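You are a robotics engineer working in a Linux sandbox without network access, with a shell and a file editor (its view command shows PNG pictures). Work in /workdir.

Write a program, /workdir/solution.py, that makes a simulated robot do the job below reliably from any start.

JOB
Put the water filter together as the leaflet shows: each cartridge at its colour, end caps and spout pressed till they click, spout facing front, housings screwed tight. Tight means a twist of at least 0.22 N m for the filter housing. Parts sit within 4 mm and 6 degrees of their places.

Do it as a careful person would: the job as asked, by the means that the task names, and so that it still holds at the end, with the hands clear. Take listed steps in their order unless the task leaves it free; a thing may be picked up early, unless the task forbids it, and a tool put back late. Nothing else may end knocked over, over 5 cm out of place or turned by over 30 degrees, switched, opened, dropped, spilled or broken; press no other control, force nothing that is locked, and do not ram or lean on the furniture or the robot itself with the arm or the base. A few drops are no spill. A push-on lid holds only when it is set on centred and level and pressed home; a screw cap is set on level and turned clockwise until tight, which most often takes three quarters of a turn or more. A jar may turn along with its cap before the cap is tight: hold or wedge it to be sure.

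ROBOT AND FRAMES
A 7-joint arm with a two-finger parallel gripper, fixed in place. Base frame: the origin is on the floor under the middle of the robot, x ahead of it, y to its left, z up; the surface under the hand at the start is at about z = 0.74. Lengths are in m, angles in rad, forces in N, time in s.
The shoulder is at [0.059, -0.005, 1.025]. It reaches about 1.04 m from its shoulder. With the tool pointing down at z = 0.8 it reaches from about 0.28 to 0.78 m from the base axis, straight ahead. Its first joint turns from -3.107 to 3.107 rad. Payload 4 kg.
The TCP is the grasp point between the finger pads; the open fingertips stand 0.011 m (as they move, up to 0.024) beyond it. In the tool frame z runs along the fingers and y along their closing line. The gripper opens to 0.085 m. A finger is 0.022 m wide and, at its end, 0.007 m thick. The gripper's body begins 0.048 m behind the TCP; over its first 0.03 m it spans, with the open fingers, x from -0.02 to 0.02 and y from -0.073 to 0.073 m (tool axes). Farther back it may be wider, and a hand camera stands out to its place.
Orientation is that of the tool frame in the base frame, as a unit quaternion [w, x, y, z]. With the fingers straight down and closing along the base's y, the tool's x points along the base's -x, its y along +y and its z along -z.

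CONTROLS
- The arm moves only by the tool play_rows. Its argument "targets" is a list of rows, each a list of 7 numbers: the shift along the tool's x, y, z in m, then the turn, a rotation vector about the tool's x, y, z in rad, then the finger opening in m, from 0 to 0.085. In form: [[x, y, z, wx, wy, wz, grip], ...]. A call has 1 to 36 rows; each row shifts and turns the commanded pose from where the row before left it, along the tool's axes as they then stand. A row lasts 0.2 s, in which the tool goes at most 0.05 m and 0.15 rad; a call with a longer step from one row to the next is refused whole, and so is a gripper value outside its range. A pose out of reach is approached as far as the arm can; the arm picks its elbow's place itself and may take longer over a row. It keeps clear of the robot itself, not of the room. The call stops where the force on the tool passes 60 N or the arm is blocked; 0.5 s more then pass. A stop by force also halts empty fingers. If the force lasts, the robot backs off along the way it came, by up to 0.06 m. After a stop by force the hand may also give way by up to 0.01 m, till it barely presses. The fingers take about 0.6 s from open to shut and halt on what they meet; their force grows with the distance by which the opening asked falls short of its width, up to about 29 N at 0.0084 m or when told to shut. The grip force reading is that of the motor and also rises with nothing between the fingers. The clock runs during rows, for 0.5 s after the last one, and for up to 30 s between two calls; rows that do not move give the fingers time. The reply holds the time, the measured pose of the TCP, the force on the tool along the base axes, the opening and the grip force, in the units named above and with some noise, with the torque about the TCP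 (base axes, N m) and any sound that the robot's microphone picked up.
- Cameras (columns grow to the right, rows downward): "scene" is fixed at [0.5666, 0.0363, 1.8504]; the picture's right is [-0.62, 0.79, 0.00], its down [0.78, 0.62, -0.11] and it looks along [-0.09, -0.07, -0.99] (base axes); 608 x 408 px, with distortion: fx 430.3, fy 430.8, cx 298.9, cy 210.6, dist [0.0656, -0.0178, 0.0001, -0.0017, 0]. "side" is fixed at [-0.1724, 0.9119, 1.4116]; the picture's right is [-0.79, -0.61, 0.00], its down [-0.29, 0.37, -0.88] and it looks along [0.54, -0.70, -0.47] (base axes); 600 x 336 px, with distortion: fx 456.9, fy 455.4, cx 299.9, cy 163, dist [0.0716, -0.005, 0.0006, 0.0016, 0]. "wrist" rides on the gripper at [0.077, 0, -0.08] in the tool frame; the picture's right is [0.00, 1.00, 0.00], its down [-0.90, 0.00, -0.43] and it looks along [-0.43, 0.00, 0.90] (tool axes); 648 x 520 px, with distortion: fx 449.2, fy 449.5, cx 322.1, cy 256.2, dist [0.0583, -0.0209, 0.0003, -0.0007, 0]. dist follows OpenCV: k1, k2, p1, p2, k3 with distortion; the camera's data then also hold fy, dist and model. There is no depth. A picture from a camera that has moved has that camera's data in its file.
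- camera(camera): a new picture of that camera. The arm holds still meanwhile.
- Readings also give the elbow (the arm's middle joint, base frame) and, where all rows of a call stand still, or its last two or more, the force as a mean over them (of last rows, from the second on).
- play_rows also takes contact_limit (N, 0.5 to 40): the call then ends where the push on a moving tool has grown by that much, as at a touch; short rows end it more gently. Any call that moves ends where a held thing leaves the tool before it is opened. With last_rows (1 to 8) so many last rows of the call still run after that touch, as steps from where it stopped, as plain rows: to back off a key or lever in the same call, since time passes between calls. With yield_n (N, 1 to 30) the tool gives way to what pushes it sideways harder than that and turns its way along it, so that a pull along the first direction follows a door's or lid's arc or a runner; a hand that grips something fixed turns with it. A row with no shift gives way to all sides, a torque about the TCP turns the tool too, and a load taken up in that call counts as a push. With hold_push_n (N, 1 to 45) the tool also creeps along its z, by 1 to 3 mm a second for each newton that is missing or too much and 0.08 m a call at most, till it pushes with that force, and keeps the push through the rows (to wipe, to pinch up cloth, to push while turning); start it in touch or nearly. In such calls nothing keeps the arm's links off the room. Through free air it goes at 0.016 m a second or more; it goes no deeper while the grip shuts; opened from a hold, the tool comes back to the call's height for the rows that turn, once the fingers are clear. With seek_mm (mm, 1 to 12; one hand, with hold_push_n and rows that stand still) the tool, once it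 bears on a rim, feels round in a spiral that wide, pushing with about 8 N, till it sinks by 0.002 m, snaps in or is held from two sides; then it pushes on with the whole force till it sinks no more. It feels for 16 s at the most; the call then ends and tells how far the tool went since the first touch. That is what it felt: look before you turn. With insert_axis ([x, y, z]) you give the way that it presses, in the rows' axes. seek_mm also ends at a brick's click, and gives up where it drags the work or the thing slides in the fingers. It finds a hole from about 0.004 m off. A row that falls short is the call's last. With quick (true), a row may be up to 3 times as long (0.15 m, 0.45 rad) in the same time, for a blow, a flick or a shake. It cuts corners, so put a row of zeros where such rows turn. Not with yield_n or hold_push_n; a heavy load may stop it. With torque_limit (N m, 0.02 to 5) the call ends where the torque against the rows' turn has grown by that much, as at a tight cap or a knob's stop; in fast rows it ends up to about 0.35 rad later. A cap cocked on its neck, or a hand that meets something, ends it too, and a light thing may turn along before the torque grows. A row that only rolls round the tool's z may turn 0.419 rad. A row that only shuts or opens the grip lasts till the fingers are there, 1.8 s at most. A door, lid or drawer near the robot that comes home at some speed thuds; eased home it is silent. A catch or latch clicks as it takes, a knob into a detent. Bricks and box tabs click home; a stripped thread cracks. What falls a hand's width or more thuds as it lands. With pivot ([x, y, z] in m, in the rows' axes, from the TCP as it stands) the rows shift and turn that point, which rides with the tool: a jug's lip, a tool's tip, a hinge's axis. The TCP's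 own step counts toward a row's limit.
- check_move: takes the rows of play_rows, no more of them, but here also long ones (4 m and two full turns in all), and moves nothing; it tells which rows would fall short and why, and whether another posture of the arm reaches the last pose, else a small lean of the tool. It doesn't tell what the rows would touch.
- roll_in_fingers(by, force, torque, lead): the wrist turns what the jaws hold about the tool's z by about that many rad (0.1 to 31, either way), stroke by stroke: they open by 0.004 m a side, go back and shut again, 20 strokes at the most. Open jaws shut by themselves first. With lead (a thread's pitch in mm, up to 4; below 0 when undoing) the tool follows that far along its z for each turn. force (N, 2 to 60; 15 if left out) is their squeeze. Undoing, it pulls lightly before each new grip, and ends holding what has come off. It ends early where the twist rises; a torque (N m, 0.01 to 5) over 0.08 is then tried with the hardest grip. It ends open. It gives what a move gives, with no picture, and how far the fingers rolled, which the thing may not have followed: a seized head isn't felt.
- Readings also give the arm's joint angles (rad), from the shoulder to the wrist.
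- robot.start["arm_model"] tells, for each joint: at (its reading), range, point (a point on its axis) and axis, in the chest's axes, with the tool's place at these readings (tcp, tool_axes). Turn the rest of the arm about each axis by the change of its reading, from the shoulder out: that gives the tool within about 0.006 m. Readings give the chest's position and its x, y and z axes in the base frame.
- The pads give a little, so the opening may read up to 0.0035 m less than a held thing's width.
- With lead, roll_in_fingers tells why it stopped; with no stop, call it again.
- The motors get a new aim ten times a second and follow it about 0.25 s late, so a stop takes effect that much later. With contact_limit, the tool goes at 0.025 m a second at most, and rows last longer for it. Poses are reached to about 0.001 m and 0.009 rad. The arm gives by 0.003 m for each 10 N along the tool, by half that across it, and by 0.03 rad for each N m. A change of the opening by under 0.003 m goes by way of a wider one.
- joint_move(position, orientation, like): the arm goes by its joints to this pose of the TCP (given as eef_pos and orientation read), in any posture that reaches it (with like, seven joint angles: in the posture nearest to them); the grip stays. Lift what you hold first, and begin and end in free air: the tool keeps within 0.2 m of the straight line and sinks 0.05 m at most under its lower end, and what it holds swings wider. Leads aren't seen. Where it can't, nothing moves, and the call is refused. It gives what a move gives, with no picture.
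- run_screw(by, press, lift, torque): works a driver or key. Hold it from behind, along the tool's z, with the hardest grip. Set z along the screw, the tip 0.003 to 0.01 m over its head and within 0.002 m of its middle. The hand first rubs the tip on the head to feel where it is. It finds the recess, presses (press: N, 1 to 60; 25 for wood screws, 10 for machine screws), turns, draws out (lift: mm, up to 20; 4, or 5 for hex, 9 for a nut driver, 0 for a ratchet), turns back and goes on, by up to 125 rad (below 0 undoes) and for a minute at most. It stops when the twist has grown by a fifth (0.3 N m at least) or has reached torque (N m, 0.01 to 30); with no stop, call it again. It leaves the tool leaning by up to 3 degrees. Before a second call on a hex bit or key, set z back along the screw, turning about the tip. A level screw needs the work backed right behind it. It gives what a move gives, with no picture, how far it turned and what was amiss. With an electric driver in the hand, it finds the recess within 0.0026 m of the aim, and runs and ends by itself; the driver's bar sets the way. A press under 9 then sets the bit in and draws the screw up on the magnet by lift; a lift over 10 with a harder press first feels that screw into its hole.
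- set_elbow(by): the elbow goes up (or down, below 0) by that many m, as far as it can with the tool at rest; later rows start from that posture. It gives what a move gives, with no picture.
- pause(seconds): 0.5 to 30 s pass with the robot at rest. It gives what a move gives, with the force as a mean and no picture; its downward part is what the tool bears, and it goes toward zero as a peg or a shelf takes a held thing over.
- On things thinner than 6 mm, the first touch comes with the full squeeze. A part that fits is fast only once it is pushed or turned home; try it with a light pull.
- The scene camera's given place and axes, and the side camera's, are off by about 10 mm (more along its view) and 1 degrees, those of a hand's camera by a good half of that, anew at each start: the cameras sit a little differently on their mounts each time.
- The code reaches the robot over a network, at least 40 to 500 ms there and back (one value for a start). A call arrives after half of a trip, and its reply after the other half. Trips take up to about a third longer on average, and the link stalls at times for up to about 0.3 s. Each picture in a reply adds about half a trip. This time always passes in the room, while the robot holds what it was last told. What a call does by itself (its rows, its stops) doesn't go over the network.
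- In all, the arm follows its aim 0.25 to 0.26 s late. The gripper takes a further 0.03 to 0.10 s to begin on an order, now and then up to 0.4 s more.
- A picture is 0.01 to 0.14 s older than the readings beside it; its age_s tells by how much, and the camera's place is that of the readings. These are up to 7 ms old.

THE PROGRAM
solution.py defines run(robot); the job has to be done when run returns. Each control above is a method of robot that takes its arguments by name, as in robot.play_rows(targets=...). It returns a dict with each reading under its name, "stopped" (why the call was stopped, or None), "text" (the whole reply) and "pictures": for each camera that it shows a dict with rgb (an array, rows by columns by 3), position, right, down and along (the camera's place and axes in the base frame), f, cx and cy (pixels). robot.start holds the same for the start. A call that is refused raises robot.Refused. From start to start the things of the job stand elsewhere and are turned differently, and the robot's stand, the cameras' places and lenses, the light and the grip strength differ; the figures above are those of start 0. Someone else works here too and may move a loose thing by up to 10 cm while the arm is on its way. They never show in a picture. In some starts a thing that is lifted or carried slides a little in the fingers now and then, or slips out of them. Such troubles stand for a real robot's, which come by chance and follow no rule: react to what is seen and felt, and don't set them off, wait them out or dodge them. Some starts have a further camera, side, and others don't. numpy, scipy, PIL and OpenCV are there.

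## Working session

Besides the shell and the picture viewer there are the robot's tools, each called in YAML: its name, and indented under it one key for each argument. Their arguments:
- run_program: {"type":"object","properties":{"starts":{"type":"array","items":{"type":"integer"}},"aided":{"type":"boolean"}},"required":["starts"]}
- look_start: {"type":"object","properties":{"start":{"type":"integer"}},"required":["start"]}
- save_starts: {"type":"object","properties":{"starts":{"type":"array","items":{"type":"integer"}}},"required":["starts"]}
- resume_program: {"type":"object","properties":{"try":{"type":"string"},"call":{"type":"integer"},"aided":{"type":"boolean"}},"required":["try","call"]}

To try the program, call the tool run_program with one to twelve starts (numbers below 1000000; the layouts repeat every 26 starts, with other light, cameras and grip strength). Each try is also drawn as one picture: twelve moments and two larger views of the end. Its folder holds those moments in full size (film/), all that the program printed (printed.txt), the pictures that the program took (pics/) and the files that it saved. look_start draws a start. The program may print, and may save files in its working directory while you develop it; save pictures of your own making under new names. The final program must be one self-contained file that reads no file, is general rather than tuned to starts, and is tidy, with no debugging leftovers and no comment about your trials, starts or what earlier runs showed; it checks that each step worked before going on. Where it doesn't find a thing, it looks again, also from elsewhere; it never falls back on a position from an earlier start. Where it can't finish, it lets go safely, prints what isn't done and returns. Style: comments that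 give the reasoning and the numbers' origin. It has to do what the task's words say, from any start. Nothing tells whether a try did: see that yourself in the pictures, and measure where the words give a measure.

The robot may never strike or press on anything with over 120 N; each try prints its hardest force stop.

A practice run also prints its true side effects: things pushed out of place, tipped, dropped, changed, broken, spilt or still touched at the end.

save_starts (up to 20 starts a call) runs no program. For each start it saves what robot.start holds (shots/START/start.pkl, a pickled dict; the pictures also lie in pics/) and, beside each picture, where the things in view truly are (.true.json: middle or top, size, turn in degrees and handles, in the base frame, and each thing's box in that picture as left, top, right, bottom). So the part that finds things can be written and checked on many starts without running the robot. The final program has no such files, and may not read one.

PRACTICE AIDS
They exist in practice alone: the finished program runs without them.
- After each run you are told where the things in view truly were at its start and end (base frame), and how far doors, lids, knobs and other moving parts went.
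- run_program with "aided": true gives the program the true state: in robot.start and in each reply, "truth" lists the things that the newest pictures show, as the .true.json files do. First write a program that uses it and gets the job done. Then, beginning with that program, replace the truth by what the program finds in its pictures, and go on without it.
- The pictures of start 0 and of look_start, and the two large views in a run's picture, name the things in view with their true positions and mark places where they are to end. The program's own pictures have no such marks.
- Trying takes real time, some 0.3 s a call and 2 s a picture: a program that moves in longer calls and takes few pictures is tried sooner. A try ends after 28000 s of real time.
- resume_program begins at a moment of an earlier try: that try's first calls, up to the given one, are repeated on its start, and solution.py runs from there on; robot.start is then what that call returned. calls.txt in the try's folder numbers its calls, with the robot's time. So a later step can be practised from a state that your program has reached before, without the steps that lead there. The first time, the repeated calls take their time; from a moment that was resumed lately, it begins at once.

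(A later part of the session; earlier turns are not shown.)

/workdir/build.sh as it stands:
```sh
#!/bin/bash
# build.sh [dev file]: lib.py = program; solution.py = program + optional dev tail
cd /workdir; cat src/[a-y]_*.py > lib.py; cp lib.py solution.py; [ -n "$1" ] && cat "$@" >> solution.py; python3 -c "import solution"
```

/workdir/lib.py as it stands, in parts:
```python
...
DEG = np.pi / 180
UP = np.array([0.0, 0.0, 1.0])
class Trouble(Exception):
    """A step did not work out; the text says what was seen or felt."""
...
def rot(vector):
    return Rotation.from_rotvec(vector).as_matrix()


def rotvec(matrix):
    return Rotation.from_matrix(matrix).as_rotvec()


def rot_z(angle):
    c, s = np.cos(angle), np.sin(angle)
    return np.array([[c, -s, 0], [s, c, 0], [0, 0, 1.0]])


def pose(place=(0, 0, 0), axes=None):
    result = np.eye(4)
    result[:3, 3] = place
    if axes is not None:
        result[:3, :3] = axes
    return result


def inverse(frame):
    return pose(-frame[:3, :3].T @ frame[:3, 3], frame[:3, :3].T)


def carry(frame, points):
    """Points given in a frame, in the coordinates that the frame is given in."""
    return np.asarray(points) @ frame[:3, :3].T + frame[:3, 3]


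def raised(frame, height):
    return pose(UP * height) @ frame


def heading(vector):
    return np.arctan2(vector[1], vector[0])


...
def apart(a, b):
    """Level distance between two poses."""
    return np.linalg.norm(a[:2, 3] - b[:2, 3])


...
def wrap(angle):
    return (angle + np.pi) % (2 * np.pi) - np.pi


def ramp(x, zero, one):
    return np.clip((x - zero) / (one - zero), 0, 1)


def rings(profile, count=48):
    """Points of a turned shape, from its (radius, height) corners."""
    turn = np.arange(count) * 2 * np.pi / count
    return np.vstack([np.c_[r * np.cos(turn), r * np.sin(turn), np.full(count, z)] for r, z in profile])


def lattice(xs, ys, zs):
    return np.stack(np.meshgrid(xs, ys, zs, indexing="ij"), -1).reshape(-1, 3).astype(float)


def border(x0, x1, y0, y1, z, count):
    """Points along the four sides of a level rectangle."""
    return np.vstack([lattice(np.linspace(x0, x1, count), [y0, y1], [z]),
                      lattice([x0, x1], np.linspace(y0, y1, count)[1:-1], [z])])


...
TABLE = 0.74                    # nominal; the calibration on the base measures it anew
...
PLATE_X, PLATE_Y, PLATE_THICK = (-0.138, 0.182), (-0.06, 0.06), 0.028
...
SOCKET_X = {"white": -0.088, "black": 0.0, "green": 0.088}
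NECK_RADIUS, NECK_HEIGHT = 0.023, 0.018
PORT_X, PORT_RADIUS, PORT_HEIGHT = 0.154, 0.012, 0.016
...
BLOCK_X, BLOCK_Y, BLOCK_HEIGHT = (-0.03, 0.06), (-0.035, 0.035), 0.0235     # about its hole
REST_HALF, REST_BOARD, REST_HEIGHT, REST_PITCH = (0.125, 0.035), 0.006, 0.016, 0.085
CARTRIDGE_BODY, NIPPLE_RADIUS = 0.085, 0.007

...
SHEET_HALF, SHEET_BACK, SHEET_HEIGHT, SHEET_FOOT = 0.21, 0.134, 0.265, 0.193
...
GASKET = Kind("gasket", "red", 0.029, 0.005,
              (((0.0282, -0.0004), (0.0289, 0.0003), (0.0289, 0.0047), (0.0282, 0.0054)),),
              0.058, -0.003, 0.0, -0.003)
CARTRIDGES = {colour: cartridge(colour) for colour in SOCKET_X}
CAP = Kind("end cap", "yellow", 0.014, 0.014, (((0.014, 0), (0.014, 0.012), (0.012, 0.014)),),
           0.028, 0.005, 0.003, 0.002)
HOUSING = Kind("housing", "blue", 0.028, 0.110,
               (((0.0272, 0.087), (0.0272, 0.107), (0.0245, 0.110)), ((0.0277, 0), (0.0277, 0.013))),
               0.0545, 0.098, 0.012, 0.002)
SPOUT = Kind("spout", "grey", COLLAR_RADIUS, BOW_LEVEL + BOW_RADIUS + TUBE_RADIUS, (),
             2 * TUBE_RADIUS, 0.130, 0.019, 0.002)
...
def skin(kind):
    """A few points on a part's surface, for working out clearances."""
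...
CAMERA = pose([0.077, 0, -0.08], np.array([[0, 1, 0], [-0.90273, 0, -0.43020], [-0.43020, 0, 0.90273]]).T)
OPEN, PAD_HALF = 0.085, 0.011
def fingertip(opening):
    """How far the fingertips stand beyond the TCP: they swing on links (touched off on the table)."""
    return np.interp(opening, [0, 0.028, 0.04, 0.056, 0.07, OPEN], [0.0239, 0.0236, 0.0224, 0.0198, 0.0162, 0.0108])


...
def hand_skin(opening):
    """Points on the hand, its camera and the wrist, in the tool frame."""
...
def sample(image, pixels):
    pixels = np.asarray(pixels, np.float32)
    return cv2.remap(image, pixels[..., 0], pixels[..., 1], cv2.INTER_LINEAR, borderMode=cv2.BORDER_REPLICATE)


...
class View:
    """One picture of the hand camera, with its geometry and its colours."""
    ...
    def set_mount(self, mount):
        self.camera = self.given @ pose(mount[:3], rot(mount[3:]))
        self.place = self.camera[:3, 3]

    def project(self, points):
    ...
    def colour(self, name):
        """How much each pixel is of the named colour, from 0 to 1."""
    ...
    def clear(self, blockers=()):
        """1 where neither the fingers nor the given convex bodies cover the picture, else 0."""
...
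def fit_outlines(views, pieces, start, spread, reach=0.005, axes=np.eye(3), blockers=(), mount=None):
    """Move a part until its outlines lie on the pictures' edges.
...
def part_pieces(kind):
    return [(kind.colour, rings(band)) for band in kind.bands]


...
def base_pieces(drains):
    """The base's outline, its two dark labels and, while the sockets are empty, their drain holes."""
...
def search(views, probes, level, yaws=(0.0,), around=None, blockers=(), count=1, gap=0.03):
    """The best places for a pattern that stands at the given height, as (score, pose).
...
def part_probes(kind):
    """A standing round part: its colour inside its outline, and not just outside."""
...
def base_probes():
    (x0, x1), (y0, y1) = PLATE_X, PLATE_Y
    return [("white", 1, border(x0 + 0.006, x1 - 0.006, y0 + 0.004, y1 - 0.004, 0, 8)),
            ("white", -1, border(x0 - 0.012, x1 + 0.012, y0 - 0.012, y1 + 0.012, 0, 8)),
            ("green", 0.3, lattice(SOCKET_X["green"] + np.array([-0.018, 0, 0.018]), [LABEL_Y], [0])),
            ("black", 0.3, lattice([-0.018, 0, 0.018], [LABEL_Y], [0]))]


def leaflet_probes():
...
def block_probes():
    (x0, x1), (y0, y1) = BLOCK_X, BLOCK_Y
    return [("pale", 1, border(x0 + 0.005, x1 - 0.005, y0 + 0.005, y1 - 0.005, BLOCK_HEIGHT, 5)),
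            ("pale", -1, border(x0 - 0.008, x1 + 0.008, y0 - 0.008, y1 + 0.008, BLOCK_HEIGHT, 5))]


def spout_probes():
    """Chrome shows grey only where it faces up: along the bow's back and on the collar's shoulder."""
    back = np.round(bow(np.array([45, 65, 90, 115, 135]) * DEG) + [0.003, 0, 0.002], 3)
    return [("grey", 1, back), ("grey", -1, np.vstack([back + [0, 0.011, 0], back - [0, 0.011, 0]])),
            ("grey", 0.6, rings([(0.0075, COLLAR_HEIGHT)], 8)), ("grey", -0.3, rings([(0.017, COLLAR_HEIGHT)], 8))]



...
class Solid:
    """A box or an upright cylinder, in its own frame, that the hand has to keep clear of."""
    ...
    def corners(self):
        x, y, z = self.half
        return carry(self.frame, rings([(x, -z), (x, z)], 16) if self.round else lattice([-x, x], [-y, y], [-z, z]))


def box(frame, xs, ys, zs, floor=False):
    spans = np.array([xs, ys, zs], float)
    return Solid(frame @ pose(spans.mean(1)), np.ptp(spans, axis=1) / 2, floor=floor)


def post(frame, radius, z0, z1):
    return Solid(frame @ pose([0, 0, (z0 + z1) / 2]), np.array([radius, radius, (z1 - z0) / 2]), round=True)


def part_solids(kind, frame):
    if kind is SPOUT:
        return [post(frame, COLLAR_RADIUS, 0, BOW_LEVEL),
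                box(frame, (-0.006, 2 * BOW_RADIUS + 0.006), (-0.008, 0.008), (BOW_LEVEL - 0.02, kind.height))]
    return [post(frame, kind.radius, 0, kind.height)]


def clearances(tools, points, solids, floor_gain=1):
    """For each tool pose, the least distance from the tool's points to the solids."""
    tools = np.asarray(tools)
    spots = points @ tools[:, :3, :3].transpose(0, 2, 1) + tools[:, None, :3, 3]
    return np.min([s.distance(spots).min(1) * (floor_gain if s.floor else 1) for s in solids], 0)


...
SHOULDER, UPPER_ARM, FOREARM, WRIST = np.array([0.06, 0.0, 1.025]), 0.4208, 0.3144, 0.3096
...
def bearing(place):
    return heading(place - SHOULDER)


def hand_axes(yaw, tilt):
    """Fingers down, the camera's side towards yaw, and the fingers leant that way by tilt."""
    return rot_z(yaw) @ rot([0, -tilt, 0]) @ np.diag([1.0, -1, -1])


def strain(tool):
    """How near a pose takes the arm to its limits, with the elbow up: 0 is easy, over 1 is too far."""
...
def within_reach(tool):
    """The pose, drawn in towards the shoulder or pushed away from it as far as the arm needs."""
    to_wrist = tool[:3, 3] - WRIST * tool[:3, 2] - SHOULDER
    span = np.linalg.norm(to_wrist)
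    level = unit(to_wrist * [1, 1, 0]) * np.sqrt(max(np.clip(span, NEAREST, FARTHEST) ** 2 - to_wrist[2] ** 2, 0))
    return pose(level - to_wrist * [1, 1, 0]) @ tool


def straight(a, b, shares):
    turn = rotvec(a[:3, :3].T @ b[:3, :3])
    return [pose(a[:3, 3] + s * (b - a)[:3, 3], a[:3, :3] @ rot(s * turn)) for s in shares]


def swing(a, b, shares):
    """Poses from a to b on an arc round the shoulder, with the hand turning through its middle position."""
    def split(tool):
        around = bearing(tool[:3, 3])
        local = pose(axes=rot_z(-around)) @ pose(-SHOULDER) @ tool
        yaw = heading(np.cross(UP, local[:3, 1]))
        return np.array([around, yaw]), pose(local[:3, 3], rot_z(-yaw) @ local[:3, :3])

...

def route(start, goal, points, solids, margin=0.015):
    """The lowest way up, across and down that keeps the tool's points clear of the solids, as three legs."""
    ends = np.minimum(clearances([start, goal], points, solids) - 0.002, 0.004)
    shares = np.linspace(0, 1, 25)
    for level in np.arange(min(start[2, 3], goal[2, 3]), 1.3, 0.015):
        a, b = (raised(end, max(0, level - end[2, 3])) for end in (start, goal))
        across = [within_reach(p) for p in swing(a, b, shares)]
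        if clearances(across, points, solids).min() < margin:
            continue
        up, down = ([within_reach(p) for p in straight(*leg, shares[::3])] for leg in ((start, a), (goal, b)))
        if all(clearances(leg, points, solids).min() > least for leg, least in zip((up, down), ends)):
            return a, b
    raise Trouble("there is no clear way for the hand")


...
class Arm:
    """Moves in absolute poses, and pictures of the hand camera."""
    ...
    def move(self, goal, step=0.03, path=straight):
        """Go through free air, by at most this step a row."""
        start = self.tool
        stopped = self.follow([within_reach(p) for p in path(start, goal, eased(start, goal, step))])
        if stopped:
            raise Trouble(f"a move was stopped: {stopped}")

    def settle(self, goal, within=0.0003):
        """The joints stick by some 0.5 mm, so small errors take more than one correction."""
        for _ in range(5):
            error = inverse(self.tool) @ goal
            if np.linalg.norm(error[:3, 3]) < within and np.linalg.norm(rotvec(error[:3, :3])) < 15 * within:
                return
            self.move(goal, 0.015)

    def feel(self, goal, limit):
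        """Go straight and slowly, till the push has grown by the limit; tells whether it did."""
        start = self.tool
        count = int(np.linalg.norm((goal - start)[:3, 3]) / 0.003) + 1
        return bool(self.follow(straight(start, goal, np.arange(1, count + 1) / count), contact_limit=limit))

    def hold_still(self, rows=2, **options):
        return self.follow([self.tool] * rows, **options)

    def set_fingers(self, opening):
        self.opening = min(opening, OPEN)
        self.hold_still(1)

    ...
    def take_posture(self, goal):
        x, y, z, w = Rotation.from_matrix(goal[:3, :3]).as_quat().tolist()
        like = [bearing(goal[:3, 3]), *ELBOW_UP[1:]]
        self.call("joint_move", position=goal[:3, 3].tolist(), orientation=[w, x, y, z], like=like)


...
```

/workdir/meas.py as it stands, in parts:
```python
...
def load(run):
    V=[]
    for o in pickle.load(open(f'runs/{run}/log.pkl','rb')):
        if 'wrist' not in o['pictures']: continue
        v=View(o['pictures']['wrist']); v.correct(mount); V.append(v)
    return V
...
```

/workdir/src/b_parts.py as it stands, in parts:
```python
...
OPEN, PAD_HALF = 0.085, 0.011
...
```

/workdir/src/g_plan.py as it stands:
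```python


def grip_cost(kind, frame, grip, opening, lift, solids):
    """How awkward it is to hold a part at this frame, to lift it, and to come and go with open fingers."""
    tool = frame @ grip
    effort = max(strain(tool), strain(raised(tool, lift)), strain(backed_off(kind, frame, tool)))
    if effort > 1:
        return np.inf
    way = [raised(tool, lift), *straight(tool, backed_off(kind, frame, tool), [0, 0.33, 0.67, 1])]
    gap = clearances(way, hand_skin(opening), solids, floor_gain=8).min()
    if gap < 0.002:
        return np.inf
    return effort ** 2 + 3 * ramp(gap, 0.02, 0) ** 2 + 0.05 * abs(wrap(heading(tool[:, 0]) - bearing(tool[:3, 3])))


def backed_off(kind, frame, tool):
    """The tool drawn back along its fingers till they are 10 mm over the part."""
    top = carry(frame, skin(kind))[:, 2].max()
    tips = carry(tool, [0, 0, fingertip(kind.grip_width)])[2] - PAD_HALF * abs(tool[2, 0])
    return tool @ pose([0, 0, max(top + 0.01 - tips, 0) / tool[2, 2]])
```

```bash
cd /workdir && python3 - <<'E'
s=open('src/d_room.py').read()
a=s.index('def route('); 
s=s[:a]+'''def route(start, goal, points, solids, widened):
    """The two corners of the lowest way up, across and down that keeps the tool's points clear.

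    The way across keeps 15 mm from the widened solids. The ways up and down may come as near as
    4 mm, or as near as their ends are anyway.
    """
    least = np.minimum(clearances([start, goal], points, solids) - 0.002, 0.004)
    shares = np.linspace(0, 1, 25)
    for level in np.arange(min(start[2, 3], goal[2, 3]), 1.3, 0.015):
        a, b = (within_reach(raised(end, max(0, level - end[2, 3]))) for end in (start, goal))
        if (clearances([within_reach(p) for p in swing(a, b, shares)], points, widened).min() > 0.015
                and clearances(straight(start, a, shares[::3]), points, solids).min() > least[0]
                and clearances(straight(goal, b, shares[::3]), points, solids).min() > least[1]):
            return a, b
    raise Trouble("there is no clear way for the hand")


def camera_pose(point, distance, yaw, tilt):
    """The tool pose from which the hand camera looks straight at a point; yaw counts from the point's bearing."""
    axes = hand_axes(bearing(point) + yaw, tilt)
    return pose(point - axes @ (CAMERA[:3, 3] + distance * CAMERA[:3, 2]), axes)


def grip_pose(kind, yaw, tilt, floor):
    """Where the tool is, in an upright part's frame, when it holds the part with its tips above floor."""
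    axes, tip = hand_axes(yaw, tilt), fingertip(kind.grip_width)
    # On the spout the pads lie over the bow's first bend, which keeps it from turning in them.
    spot = np.array([0.006 if kind is SPOUT else 0, 0, kind.grip_level])
    tool = pose(spot - axes[:, 2] * (tip - kind.grip_inset), axes)
    return raised(tool, max(0, floor - tip_level(tool, kind.grip_width)))


def tip_level(tool, opening):
    """The height of the fingertips' lowest corner."""
    return carry(tool, lattice([-PAD_HALF, PAD_HALF], [-opening / 2, opening / 2], [fingertip(opening)]))[:, 2].min()


def backed_off(kind, frame, tool):
    """The tool drawn back along its fingers till they are 10 mm over the part."""
    top = carry(frame, skin(kind))[:, 2].max()
    return tool @ pose([0, 0, max(top + 0.01 - tip_level(tool, kind.grip_width), 0) / tool[2, 2]])


def awkwardness(kind, frame, tool, opening, lift, solids):
    """A cost for holding a part at this frame, lifting it, and coming or going with open fingers."""
    above, back = raised(tool, lift), backed_off(kind, frame, tool)
    effort = max(strain(tool), strain(above), strain(back))
    if effort > 1:
        return np.inf
    gap = clearances([above, *straight(tool, back, [0, 0.33, 0.67, 1])], hand_skin(opening), solids, floor_gain=8).min()
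    if gap < 0.002:
        return np.inf
    return effort ** 2 + 3 * ramp(gap, 0.02, 0) ** 2 + 0.05 * abs(wrap(heading(tool[:, 0]) - bearing(tool[:3, 3])))
'''
open('src/d_room.py','w').write(s)

s=open('src/c_see.py').read()
s+='''

def rest_probes():
    x, y = REST_HALF
    return [("pale", 1, border(0.004 - x, x - 0.004, 0.004 - y, y - 0.004, REST_BOARD, 9)),
            ("pale", -1, border(-x - 0.008, x + 0.008, -y - 0.008, y + 0.008, REST_BOARD, 9)),
            ("red", 0.5, np.vstack([rings([(0.0265, REST_HEIGHT + 0.004)], 8) + [i * REST_PITCH, 0, 0] for i in (-1, 0, 1)]))]
'''
open('src/c_see.py','w').write(s)
E
rm src/g_plan.py
cat > src/f_bench.py <<'E'


# ---------------------------------------------------------------- what stands where

GOOD_FIT = 0.45         # true parts fit with 0.55 to 1 of their outline, look-alikes with under 0.4


@dataclass(eq=False)
class Part:
    kind: Kind
    pose: np.ndarray
    state: str = "loose"        # or "held", or "fitted"


class Bench:
    """The places of the base, the parts and the other things, as last seen."""

    def __init__(self):
        self.base = self.leaflet = self.block = self.rest = None
        self.parts = []

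    @property
    def table(self):
        return TABLE if self.base is None else self.base[2, 3] - PLATE_THICK

    def loose(self, kind=None):
        return [p for p in self.parts if p.state == "loose" and kind in (None, p.kind)]

    def sheet(self):
        return box(self.leaflet @ pose(axes=rot([0, np.arctan2(SHEET_BACK, SHEET_HEIGHT), 0])), (-0.005, 0.02),
                   (-SHEET_HALF - 0.005, SHEET_HALF + 0.005), (0, np.hypot(SHEET_BACK, SHEET_HEIGHT) + 0.005))

    def plate(self):
        return box(self.base, PLATE_X, PLATE_Y, (-PLATE_THICK, 0), floor=True)

    def solids(self, without=(), spare=0.0):
        """Everything to keep clear of; loose parts are widened by spare."""
        solids = [box(pose([0, 0, self.table]), (-2, 2), (-2, 2), (-1, 0), floor=True)]
        if self.base is not None:
            solids += [self.plate(), post(self.base @ pose([PORT_X, 0, 0]), PORT_RADIUS, 0, PORT_HEIGHT, floor=True)]
            solids += [post(self.base @ pose([x, 0, 0]), NECK_RADIUS, 0, NECK_HEIGHT, floor=True) for x in SOCKET_X.values()]
        if self.leaflet is not None:
            solids += [self.sheet(), box(self.leaflet, (SHEET_BACK, SHEET_FOOT), (-SHEET_HALF, SHEET_HALF), (0, SHEET_HEIGHT))]
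        if self.block is not None:
            solids.append(box(self.block, BLOCK_X, BLOCK_Y, (0, BLOCK_HEIGHT), floor=True))
        if self.rest is not None:
            x, y = REST_HALF
            solids.append(box(self.rest, (-x, x), (-y, y), (0, REST_BOARD), floor=True))
            solids += [box(self.rest @ pose([i * REST_PITCH, 0, 0]), (-RAILS_HALF, RAILS_HALF), (-y, y), (0, REST_HEIGHT), floor=True)
                       for i in (-1, 0, 1)]
        for part in self.parts:
            if part not in without and part.state != "held":
                for solid in part_solids(part.kind, part.pose):
                    solid.half[:2] += spare if part.state == "loose" else 0
                    solids.append(solid)
        return solids

    def blockers(self, views, place, colour, without=()):
        """The bodies that would spoil an outline at this place: those before it, and those of its colour."""
        bodies = []
        for part in self.parts:
            middle = carry(part.pose, [0, 0, part.kind.height / 2])
            before = any(np.linalg.norm(middle - v.place) < np.linalg.norm(place - v.place) for v in views)
            if part not in without and (before or part.kind.colour == colour or part.state == "held"):
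                bodies += [solid.corners() for solid in part_solids(part.kind, part.pose)]
        return bodies

    # The base

    def fit_base(self, views, start, spread, reach, mount=None):
        empty = not any(p.state != "loose" for p in self.parts)
        covers = [solid.corners() for p in self.parts for solid in part_solids(p.kind, p.pose)]
        return fit_outlines(views, base_pieces(empty), start, [spread, spread, spread if mount is not None else 0, 0, 0, 5 * spread],
                            reach, blockers=covers, mount=mount)

    def find_base(self, views):
        """Its outline fits either way round, so both are tried: the labels and sockets decide."""
        (score, rough), = search(views, base_probes(), self.table + PLATE_THICK, np.arange(0, 360, 3) * DEG)
        view = min(views, key=lambda v: np.linalg.norm(v.project(rough[:3, 3]) - v.centre))
        fits = [self.fit_base([view], start, 0.01, 0.008) for start in (rough, rough @ pose([sum(PLATE_X), 0, 0], rot_z(np.pi)))]
        best = max(fits, key=lambda fit: fit.quality)
        if score > 0.6:
            self.base = best.pose
        return score > 0.6

    # The other things

    def find_fixtures(self, views):
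        covers = [self.plate().corners()]
        (score, self.leaflet), = search(views, leaflet_probes(), self.table, np.arange(-60, 61, 3) * DEG, blockers=covers)
        covers.append(self.sheet().corners())
        (score, self.rest), = search(views, rest_probes(), self.table, np.arange(0, 180, 2) * DEG, blockers=covers)
        probes = block_probes() + [(colour, weight, points + UP * BLOCK_HEIGHT) for colour, weight, points in spout_probes()]
        (score, self.block), = search(views, probes, self.table, np.arange(0, 360, 4) * DEG, blockers=covers)

    def fit_standing(self, views, kind, start, spread=0.004, without=()):
        blockers = self.blockers(views, carry(start, [0, 0, kind.height / 2]), kind.colour, without)
        return fit_outlines(views, part_pieces(kind), start, [spread, spread, 0, 0, 0, 0], spread, blockers=blockers)

    def find_standing(self, views, kind, count, around=None):
        """Add up to count more parts of a kind that stand on the table, or for gaskets on their rest."""
        covers = [self.plate().corners(), self.sheet().corners()]
        level = self.table + (REST_HEIGHT if kind is GASKET else 0)
        found = []
        for score, rough in search(views, part_probes(kind), level, around=around, blockers=covers, count=count + 3):
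            fit = self.fit_standing(views, kind, rough, 0.006)
            if score > 0.05 and fit.quality > GOOD_FIT:
                found.append((score + fit.quality, fit.pose))
        for _, place in sorted(found, key=lambda entry: -entry[0]):
            if count and all(apart(place, p.pose) > 0.8 * (kind.radius + p.kind.radius) for p in self.parts):
                self.parts.append(Part(kind, place))
                count -= 1
E
python3 - <<'E'
s=open('/workdir/src/d_room.py').read()
s=s.replace('''def post(frame, radius, z0, z1):
    return Solid(frame @ pose([0, 0, (z0 + z1) / 2]), np.array([radius, radius, (z1 - z0) / 2]), round=True)''','''def post(frame, radius, z0, z1, floor=False):
    return Solid(frame @ pose([0, 0, (z0 + z1) / 2]), np.array([radius, radius, (z1 - z0) / 2]), True, floor)''')
open('/workdir/src/d_room.py','w').write(s)
s=open('/workdir/src/b_parts.py').read()
s=s.replace("CARTRIDGE_BODY, NIPPLE_RADIUS","RAILS_HALF = 0.018              # each gasket lies on two rails that run across the rest\nCARTRIDGE_BODY, NIPPLE_RADIUS")
open('/workdir/src/b_parts.py','w').write(s)
E
./build.sh; cat > t7.py <<'E'
from lib import *
import pickle,time
np.set_printoptions(precision=4,suppress=True,linewidth=200)
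L=pickle.load(open('runs/005_start1/log.pkl','rb'))
base,mount=pickle.load(open('s1.pkl','rb'))
S=[View(o['pictures']['wrist'],.085,mount) for o in L[27:30]]
B=Bench(); t=time.time(); print(B.find_base(S),B.base[:3,3],heading(B.base[:,0])/DEG); B.find_fixtures(S)
for n in('leaflet','rest','block'): p=getattr(B,n); print(n,p[:3,3],heading(p[:,0])/DEG)
for k,c in((GASKET,3),(CAP,3),(HOUSING,3),*[(k,1) for k in CARTRIDGES.values()]): B.find_standing(S,k,c)
for p in B.parts: print(p.kind.name,p.pose[:3,3])
print(time.time()-t)
M=pickle.load(open('runs/006_start1/log.pkl','rb'))
v=View(M[4]['pictures']['wrist'],.085,mount)
g=[p.pose[:3,3] for p in B.loose(GASKET)]; g.sort(key=lambda p:p[1]); R=pose(g[1],rot_z(heading(g[2]-g[0])))
xs=np.arange(-.14,.14,.00025); ys=np.arange(.05,-.05,-.00025)
G=lattice(xs,ys,[0]).reshape(len(xs),len(ys),3).transpose(1,0,2)
im=sample(v.rgb,v.project(carry(R,G))).astype(np.uint8)[...,::-1].copy()
for x in np.arange(-.03,.031,.01): cv2.line(im,(int((x+.14)/.00025),190),(int((x+.14)/.00025),210),(255,0,0),1)
cv2.imwrite('v/a.png',im)
E
python3 t7.py
```

```text
True [0.5771 0.0704 0.768 ] -95.1481198852712
leaflet [ 0.72  -0.034  0.74 ] 12.0
rest [0.464 0.414 0.74 ] 108.0
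block [ 0.732 -0.342  0.74 ] 148.0
gasket [0.4393 0.4949 0.756 ]
gasket [0.466  0.4139 0.756 ]
gasket [0.4925 0.3332 0.756 ]
end cap [0.711 0.417 0.74 ]
end cap [0.5887 0.4067 0.74  ]
end cap [0.6009 0.3074 0.74  ]
housing [ 0.4474 -0.1779  0.74  ]
housing [ 0.561  -0.1697  0.74  ]
housing [ 0.5884 -0.2994  0.74  ]
white cartridge [0.6784 0.3613 0.74  ]
black cartridge [0.6575 0.5128 0.74  ]
green cartridge [0.7165 0.2874 0.74  ]
2.9463796615600586
```

View /workdir/v/a.png

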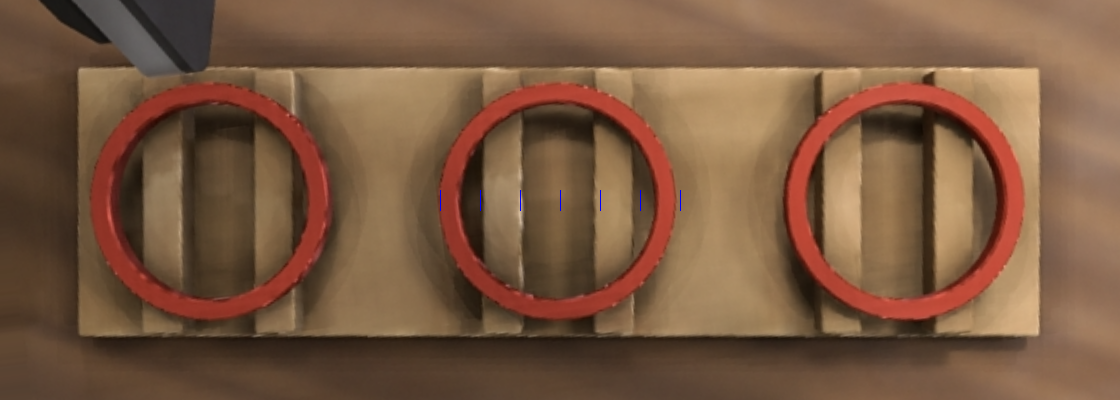

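```bash
cd /workdir && sed -i 's/^RAILS_HALF = 0.018 /RAILS_HALF = 0.019 /' src/b_parts.py && cat > src/g_job.py <<'E'


# ---------------------------------------------------------------- the job

NEEDED = {GASKET: 3, CAP: 3, HOUSING: 3, **{kind: 1 for kind in CARTRIDGES.values()}}
ALL_ROUND = np.arange(0, 360, 15) * DEG
MOVED_BY_OTHERS = 0.1


class Job:
    def __init__(self, robot):
        self.arm, self.bench = Arm(robot), Bench()
        self.part = None                # what the fingers hold ...
        self.held = None                # ... and its pose in the tool frame

    # Getting about

    def travel(self, goal, spare=0.0, descend=True):
        arm, bench = self.arm, self.bench
        points = hand_skin(arm.opening)
        if self.part:
            points = np.vstack([points, carry(self.held, skin(self.part.kind))])
        a, b = route(arm.tool, goal, points, bench.solids(), bench.solids(spare=spare))
        for corner, path in ((a, straight), (b, swing), (goal, straight))[:3 if descend else 2]:
            if not np.allclose(corner, arm.tool, atol=0.003):
                arm.move(corner, path=path)

    def look(self):
        view = self.arm.look()
        if self.part:
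            self.part.pose = view.tool @ self.held
        return view

    def look_at(self, point, distance, yaw, tilt):
        """A picture from as near this viewpoint as the arm can get with room to spare."""
        solids = self.bench.solids(spare=0.03)
        options = [(abs(y - yaw) + 2 * abs(t - tilt) + 6 * (d - distance), camera_pose(point, d, y, t))
                   for d in distance + np.arange(0, 0.2, 0.04) for y in yaw + np.arange(-60, 61, 15) * DEG
                   for t in tilt + np.arange(-20, 31, 10) * DEG]
        for _, tool in sorted(options, key=lambda option: option[0]):
            if strain(tool) < 0.8 and clearances([tool], hand_skin(OPEN), solids)[0] > 0.03:
                self.travel(tool, MOVED_BY_OTHERS)
                self.arm.hold_still(1)
                return self.look()
        raise Trouble("there is no place to look from")

    def overview(self, bearings):
        """Pictures straight down from 0.59 m over the table: each spans 0.85 by 0.68 m."""
        views = []
        for around in bearings:
            point = np.array([*SHOULDER[:2], TABLE]) + rot_z(around * DEG) @ [0.6, 0, 0]
            self.travel(camera_pose(point, 0.59, 0, 25 * DEG))
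            views.append(self.look())
        return views

    # Finding everything

    def set_out(self):
        arm, bench = self.arm, self.bench
        arm.move(raised(arm.tool, max(0.02, 1.12 - arm.tool[2, 3])))
        arm.take_posture(camera_pose(np.array([0.66, 0, TABLE]), 0.59, 0, 25 * DEG))
        views = self.overview([0])
        arm.wood = views[0].wood
        views += self.overview([-35, 35])
        if not bench.find_base(views):
            raise Trouble("the base was not found")
        self.take_stock(views)
        self.calibrate(views)
        bench.parts = []
        self.take_stock(views)

    def take_stock(self, views):
        bench = self.bench
        bench.find_fixtures(views)
        bench.parts.append(Part(SPOUT, raised(bench.block, BLOCK_HEIGHT)))
        for kind, count in NEEDED.items():
            bench.find_standing(views, kind, count)

    def calibrate(self, overviews):
        """The camera sits some 7 mm and 0.6 degrees off its nominal seat; views of the base from all round tell how."""
        arm, bench = self.arm, self.bench
        middle = carry(bench.base, [sum(PLATE_X) / 2, 0, 0])
        views = [self.look_at(middle, distance, yaw * DEG, tilt * DEG)
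                 for distance, yaw, tilt in ((0.3, 75, 20), (0.3, 0, 45), (0.24, 0, 5), (0.3, -75, 20))]
        fit = bench.fit_base(views + overviews[:1], bench.base, 0.01, 0.015, mount=arm.mount)
        if fit.quality < GOOD_FIT:
            raise Trouble("the camera could not be calibrated on the base")
        arm.mount, bench.base = fit.mount, fit.pose
        for view in overviews:
            view.set_mount(arm.mount)

    def still_there(self, part, view):
        bench = self.bench
        fit = bench.fit_standing([view], part.kind, part.pose, without=[part])
        if fit.quality > GOOD_FIT:
            part.pose = fit.pose
        return fit.quality > GOOD_FIT

    # Picking up

    def best_release(self, kind, seat, held, lift):
        """The turn of a round part over its seat that suits the arm best, as (cost, the part's pose)."""
        solids = self.bench.solids([p for p in self.bench.parts if p.state == "fitted" and apart(p.pose, seat) < 0.02] + [self.part])
        frames = [seat @ pose(axes=rot_z(yaw)) for yaw in ALL_ROUND]
        return min(((awkwardness(kind, frame, frame @ inverse(held), kind.grip_width + 0.01, lift, solids), frame)
                    for frame in frames), key=lambda option: option[0])

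    def best_grip(self, part, seat, lift):
        """The tool's pose in the part's frame. The part stays upright, so one tilt serves both ends."""
        kind, bench = part.kind, self.bench
        solids = bench.solids([part])
        floor = max(kind.tip_floor, bench.table + 0.001 - part.pose[2, 3])
        best, best_cost = None, np.inf
        for tilt in np.arange(0, 56, 5) * DEG:
            if 2 * tilt ** 2 > best_cost:
                break
            grips = [grip_pose(kind, yaw, tilt, floor) for yaw in ((0, np.pi) if kind is SPOUT else ALL_ROUND)]
            costs = [awkwardness(kind, part.pose, part.pose @ grip, approach_opening(kind), 0.02, solids) for grip in grips]
            if min(costs) < best_cost:
                grip = grips[np.argmin(costs)]
                cost = min(costs) + 2 * tilt ** 2 + self.best_release(kind, raised(seat, max(0, 0.0005 - floor)), inverse(grip), lift)[0]
                if cost < best_cost:
                    best, best_cost = grip, cost
        if best is None:
            raise Trouble(f"the hand can't get at the {kind.name}")
        return best

    def pick(self, part, seat, lift):
        arm, kind = self.arm, part.kind
        grip = self.best_grip(part, seat, lift)
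        arm.opening = approach_opening(kind)
        for descend in (False, True):
            self.travel(backed_off(kind, part.pose, part.pose @ grip), 0 if descend else MOVED_BY_OTHERS, descend)
            if not self.still_there(part, self.look()):
                raise Trouble(f"the {kind.name} is not where it was")
        arm.settle(backed_off(kind, part.pose, part.pose @ grip), 0.001)
        if arm.feel(part.pose @ grip, 4):
            raise Trouble(f"the fingers met something on the way to the {kind.name}")
        arm.settle(part.pose @ grip, 0.0005)
        self.still_there(part, self.look())
        arm.set_fingers(0)
        if abs(arm.width - kind.grip_width + 0.0015) > 0.004:
            raise Trouble(f"the fingers closed to {arm.width * 1000:.0f} mm on the {kind.name}")
        view = self.look()
        # The closing fingers have centred the part between them.
        self.part, self.held, part.state = part, inverse(view.tool) @ part.pose, "held"
        self.held[1, 3] = 0
        self.check_hold(view)
        arm.move(raised(arm.tool, 0.02), 0.01)
        self.check_hold(self.look())

    def check_hold(self, view):
        """Measure how the part sits in the fingers now. The pads leave it free only in their own plane."""
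        kind = self.part.kind
        fit = fit_outlines([view], part_pieces(kind), view.tool @ self.held, [0.002, 0.0003, 0.002, 0.005, 0.03, 0],
                           0.003, axes=view.tool[:3, :3])
        return fit

    # Setting down

    def line_up(self, seat, entry):
        """Hold the part 3 mm over where it begins to enter its seat; gives the part's pose when seated."""
        arm, bench = self.arm, self.bench
        _, frame = self.best_release(self.part.kind, seat, self.held, entry + 0.01)
        self.travel(raised(frame, entry + 0.01) @ inverse(self.held), MOVED_BY_OTHERS)
        for _ in range(2):
            view = self.look()
            self.check_hold(view)
            bench.fit_base([view], bench.base, 0.002, 0.003)
            arm.settle(raised(frame, entry + 0.003) @ inverse(self.held))
        return frame

    def let_go(self, frame):
        arm, part = self.arm, self.part
        part.pose, part.state, self.part = frame, "fitted", None
        arm.set_fingers(part.kind.grip_width + 0.01)
        arm.move(backed_off(part.kind, frame, arm.tool), 0.015)
        view = self.look()
        return self.bench.fit_standing([view], part.kind, frame, without=[part])

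    def nearest(self, kind):
        return min(self.bench.loose(kind), key=lambda part: np.linalg.norm(part.pose[:3, 3] - SHOULDER))

    def fit_gasket(self, colour):
        seat = self.bench.base @ pose([SOCKET_X[colour], 0, 0])
        self.pick(self.nearest(GASKET), seat, NECK_HEIGHT + 0.01)
        frame = self.line_up(raised(seat, 0.0035), NECK_HEIGHT - 0.0035)
        self.arm.feel(raised(frame, -0.002) @ inverse(self.held), 3)
        self.check_hold(self.look())
        self.let_go(raised(frame, -0.0035))

    def fit_cartridge(self, colour):
        seat = self.bench.base @ pose([SOCKET_X[colour], 0, 0])
        self.pick(self.nearest(CARTRIDGES[colour]), seat, NECK_HEIGHT + 0.01)
        frame = self.line_up(seat, NECK_HEIGHT)
        self.arm.feel(raised(frame, -0.003) @ inverse(self.held), 4)
        self.check_hold(self.look())
        self.let_go(frame)


def approach_opening(kind):
    return min(kind.grip_width + 0.02, OPEN)
E
cat > dev.py <<'E'


# ======== dev
import pickle, re, time, sys, os
_LOG=open('log.txt','w'); _FITS=[]; _VIEWS=[]
def log(*a): print(*a,file=_LOG,flush=True)
def mm(v): return np.round(np.asarray(v)*1000,1).tolist()
class Rec:
    def __init__(s,r,n0=0): s.r=r; s.start=r.start; s.Refused=r.Refused; s.n=n0; s.t=r.start.get('time_s',0)
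    def __getattr__(s,name):
        def f(**k):
            o=getattr(s.r,name)(**k); s.n+=1
            fr=sys._getframe(1); ch=[]
            while fr and len(ch)<7:
                if fr.f_code.co_name not in('call','follow','run','f','<module>','<listcomp>'): ch.append(fr.f_code.co_name)
                if fr.f_code.co_name=='run': break
                fr=fr.f_back
            ch='<'.join(ch[:3])
            if name=='camera': log('#%d camera %s'%(s.n,ch)); return o
            s.t=o['time_s']
            ex=[l for l in o['text'].split('\n') if not l.startswith(('chest','elbow','joints allow','time_s','eef_pos','orientation','force:','moment:','width','gripper_force','joint angles'))]
            kk={a:(len(b) if a=='targets' else b) for a,b in k.items() if a not in('like','orientation','position')}
            log('#%d %.1f %s %s %s p=%s F=%s M=%s w=%.1f/%.0f j=%s %s'%(s.n,s.t,name if name!='play_rows' else '',ch,list(kk.items()) if len(kk)>1 or name!='play_rows' else kk['targets'],mm(o['eef_pos']),o['force'],o['moment'],o['width']*1000,o['gripper_force'],np.round(o['joint angles'],1).tolist(),' | '.join(ex)))
            return o
        return f
_REC=[None]
_look=Arm.look
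def _l(self):
    v=_look(self); v.n=_REC[0].n; _VIEWS.append((v.n,v.opening,v.wood,self.mount)); log('   bias',mm(self.bias[:3,3]),mm(rotvec(self.bias[:3,:3]))); return v
Arm.look=_l
_fit=fit_outlines
def fit_outlines(views,pieces,start,spread,reach=0.005,axes=np.eye(3),blockers=(),mount=None):
    f=_fit(views,pieces,start,spread,reach,axes,blockers,mount)
    fr=sys._getframe(1); who=[]
    while fr and len(who)<2:
        if not fr.f_code.co_name.startswith('<'): who.append(fr.f_code.co_name)
        fr=fr.f_back
    if 'find_standing' not in who:
        log('   fit %d %s %s q=%.2f seen=%.2f at=%s d=%s r=%s'%(len(_FITS),'<'.join(who),pieces[0][0],f.quality,f.seen,mm(f.pose[:3,3]),mm(axes.T@(f.pose-start)[:3,3]),np.round(axes.T@rotvec(f.pose[:3,:3]@start[:3,:3].T)/DEG,2).tolist()), mm(f.mount) if mount is not None else '')
        _FITS.append(dict(views=[v.n for v in views],pieces=pieces,start=start,spread=spread,reach=reach,axes=axes,blockers=blockers,fit=f.pose))
    return f
_KINDS={k.name:k for k in (GASKET,CAP,HOUSING,SPOUT,*CARTRIDGES.values())}
class _P(pickle.Pickler):
    def persistent_id(s,o):
        if isinstance(o,Kind): return o.name
        if isinstance(o,Rec): return 'robot'
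        if isinstance(o,type) and o.__name__ in('Job','Arm','Bench','Part','Solid','View','Fit'): return 'cls:'+o.__name__
class _U(pickle.Unpickler):
    def persistent_load(s,i): return _REC[0] if i=='robot' else globals()[i[4:]] if i.startswith('cls:') else _KINDS[i]
def save(job,tag):
    r=job.arm.reply; job.arm.reply=None
    with open('ck_%d.pkl'%_REC[0].n,'wb') as f: _P(f).dump(job)
    job.arm.reply=r; log('=== checkpoint',tag,'call',_REC[0].n); dump()
def dump(): pickle.dump((_VIEWS,_FITS),open('fits.pkl','wb'))
def restore(robot,path):
    rec=_REC[0]=Rec(robot,int(re.search(r'ck_(\d+)',path).group(1)))
    job=_U(open(path,'rb')).load(); job.arm.reply=robot.start
    if 'eef_pos' not in robot.start: job.arm.reply=rec.play_rows(targets=[[0,0,0,0,0,0,float(job.arm.opening)]])
    return job
E
cat > exp.py <<'E'
def run(robot):
    _REC[0]=Rec(robot); job=Job(_REC[0])
    try:
        job.set_out(); save(job,'set out')
        for p in job.bench.parts: log(p.kind.name,mm(p.pose[:3,3]))
        for c in SOCKET_X: job.fit_gasket(c); save(job,'gasket')
        for c in SOCKET_X: job.fit_cartridge(c); save(job,'cartridge')
    except Exception:
        import traceback; traceback.print_exc()
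    dump()
E
mkdir -p /tmp/x && ./build.sh dev.py exp.py
```

```text
(no output)
```

run_program:
  starts: [1]
  aided: true

```text
start 1: the program ran to its end; ended at 311 s after 228 calls; force stops 0; side effects: none; picture: runs/007_start1/film.png
truly, at the start (base frame, m): water filter base middle [0.576, 0.058, 0.763], turned -95.0 degrees; housing gasket middle [0.44, 0.494, 0.758], turned -72.0 degrees; sediment cartridge middle [0.678, 0.361, 0.786], turned -88.0 degrees; housing gasket middle [0.466, 0.413, 0.758], turned -72.0 degrees; carbon cartridge middle [0.658, 0.513, 0.786], turned -98.0 degrees; housing gasket middle [0.493, 0.332, 0.758], turned -72.0 degrees; mineral cartridge middle [0.717, 0.287, 0.786], turned -117.0 degrees; cartridge end cap middle [0.712, 0.416, 0.747], turned -95.0 degrees; filter housing middle [0.447, -0.178, 0.795], turned -80.0 degrees; cartridge end cap middle [0.589, 0.406, 0.747], turned -104.0 degrees; filter housing middle [0.589, -0.3, 0.795], turned -71.0 degrees; cartridge end cap middle [0.601, 0.307, 0.747], turned -99.0 degrees; filter housing middle [0.561, -0.17, 0.795], turned -120.0 degrees; filter spout middle [0.707, -0.327, 0.831], turned -126.0 degrees; water filter leaflet middle [0.81, -0.012, 0.873], turned -77.0 degrees; spout block middle [0.719, -0.336, 0.752], turned -126.0 degrees
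truly, at the end (base frame, m): water filter base middle [0.576, 0.058, 0.763], turned -95.0 degrees; housing gasket middle [0.57, -0.018, 0.77], turned -166.0 degrees; sediment cartridge middle [0.584, 0.158, 0.814], turned -64.0 degrees; housing gasket middle [0.577, 0.07, 0.77], turned -91.0 degrees; carbon cartridge middle [0.577, 0.07, 0.814], turned -89.0 degrees; housing gasket middle [0.585, 0.158, 0.77], turned -121.0 degrees; mineral cartridge middle [0.57, -0.018, 0.814], turned -107.0 degrees; cartridge end cap middle [0.712, 0.416, 0.747], turned -95.0 degrees; filter housing middle [0.447, -0.178, 0.795], turned -80.0 degrees; cartridge end cap middle [0.589, 0.406, 0.747], turned -104.0 degrees; filter housing middle [0.589, -0.3, 0.795], turned -71.0 degrees; cartridge end cap middle [0.601, 0.307, 0.747], turned -99.0 degrees; filter housing middle [0.561, -0.17, 0.795], turned -120.0 degrees; filter spout middle [0.707, -0.327, 0.831], turned -126.0 degrees; water filter leaflet middle [0.81, -0.012, 0.873], turned -77.0 degrees; spout block middle [0.719, -0.336, 0.752], turned -126.0 degrees
```

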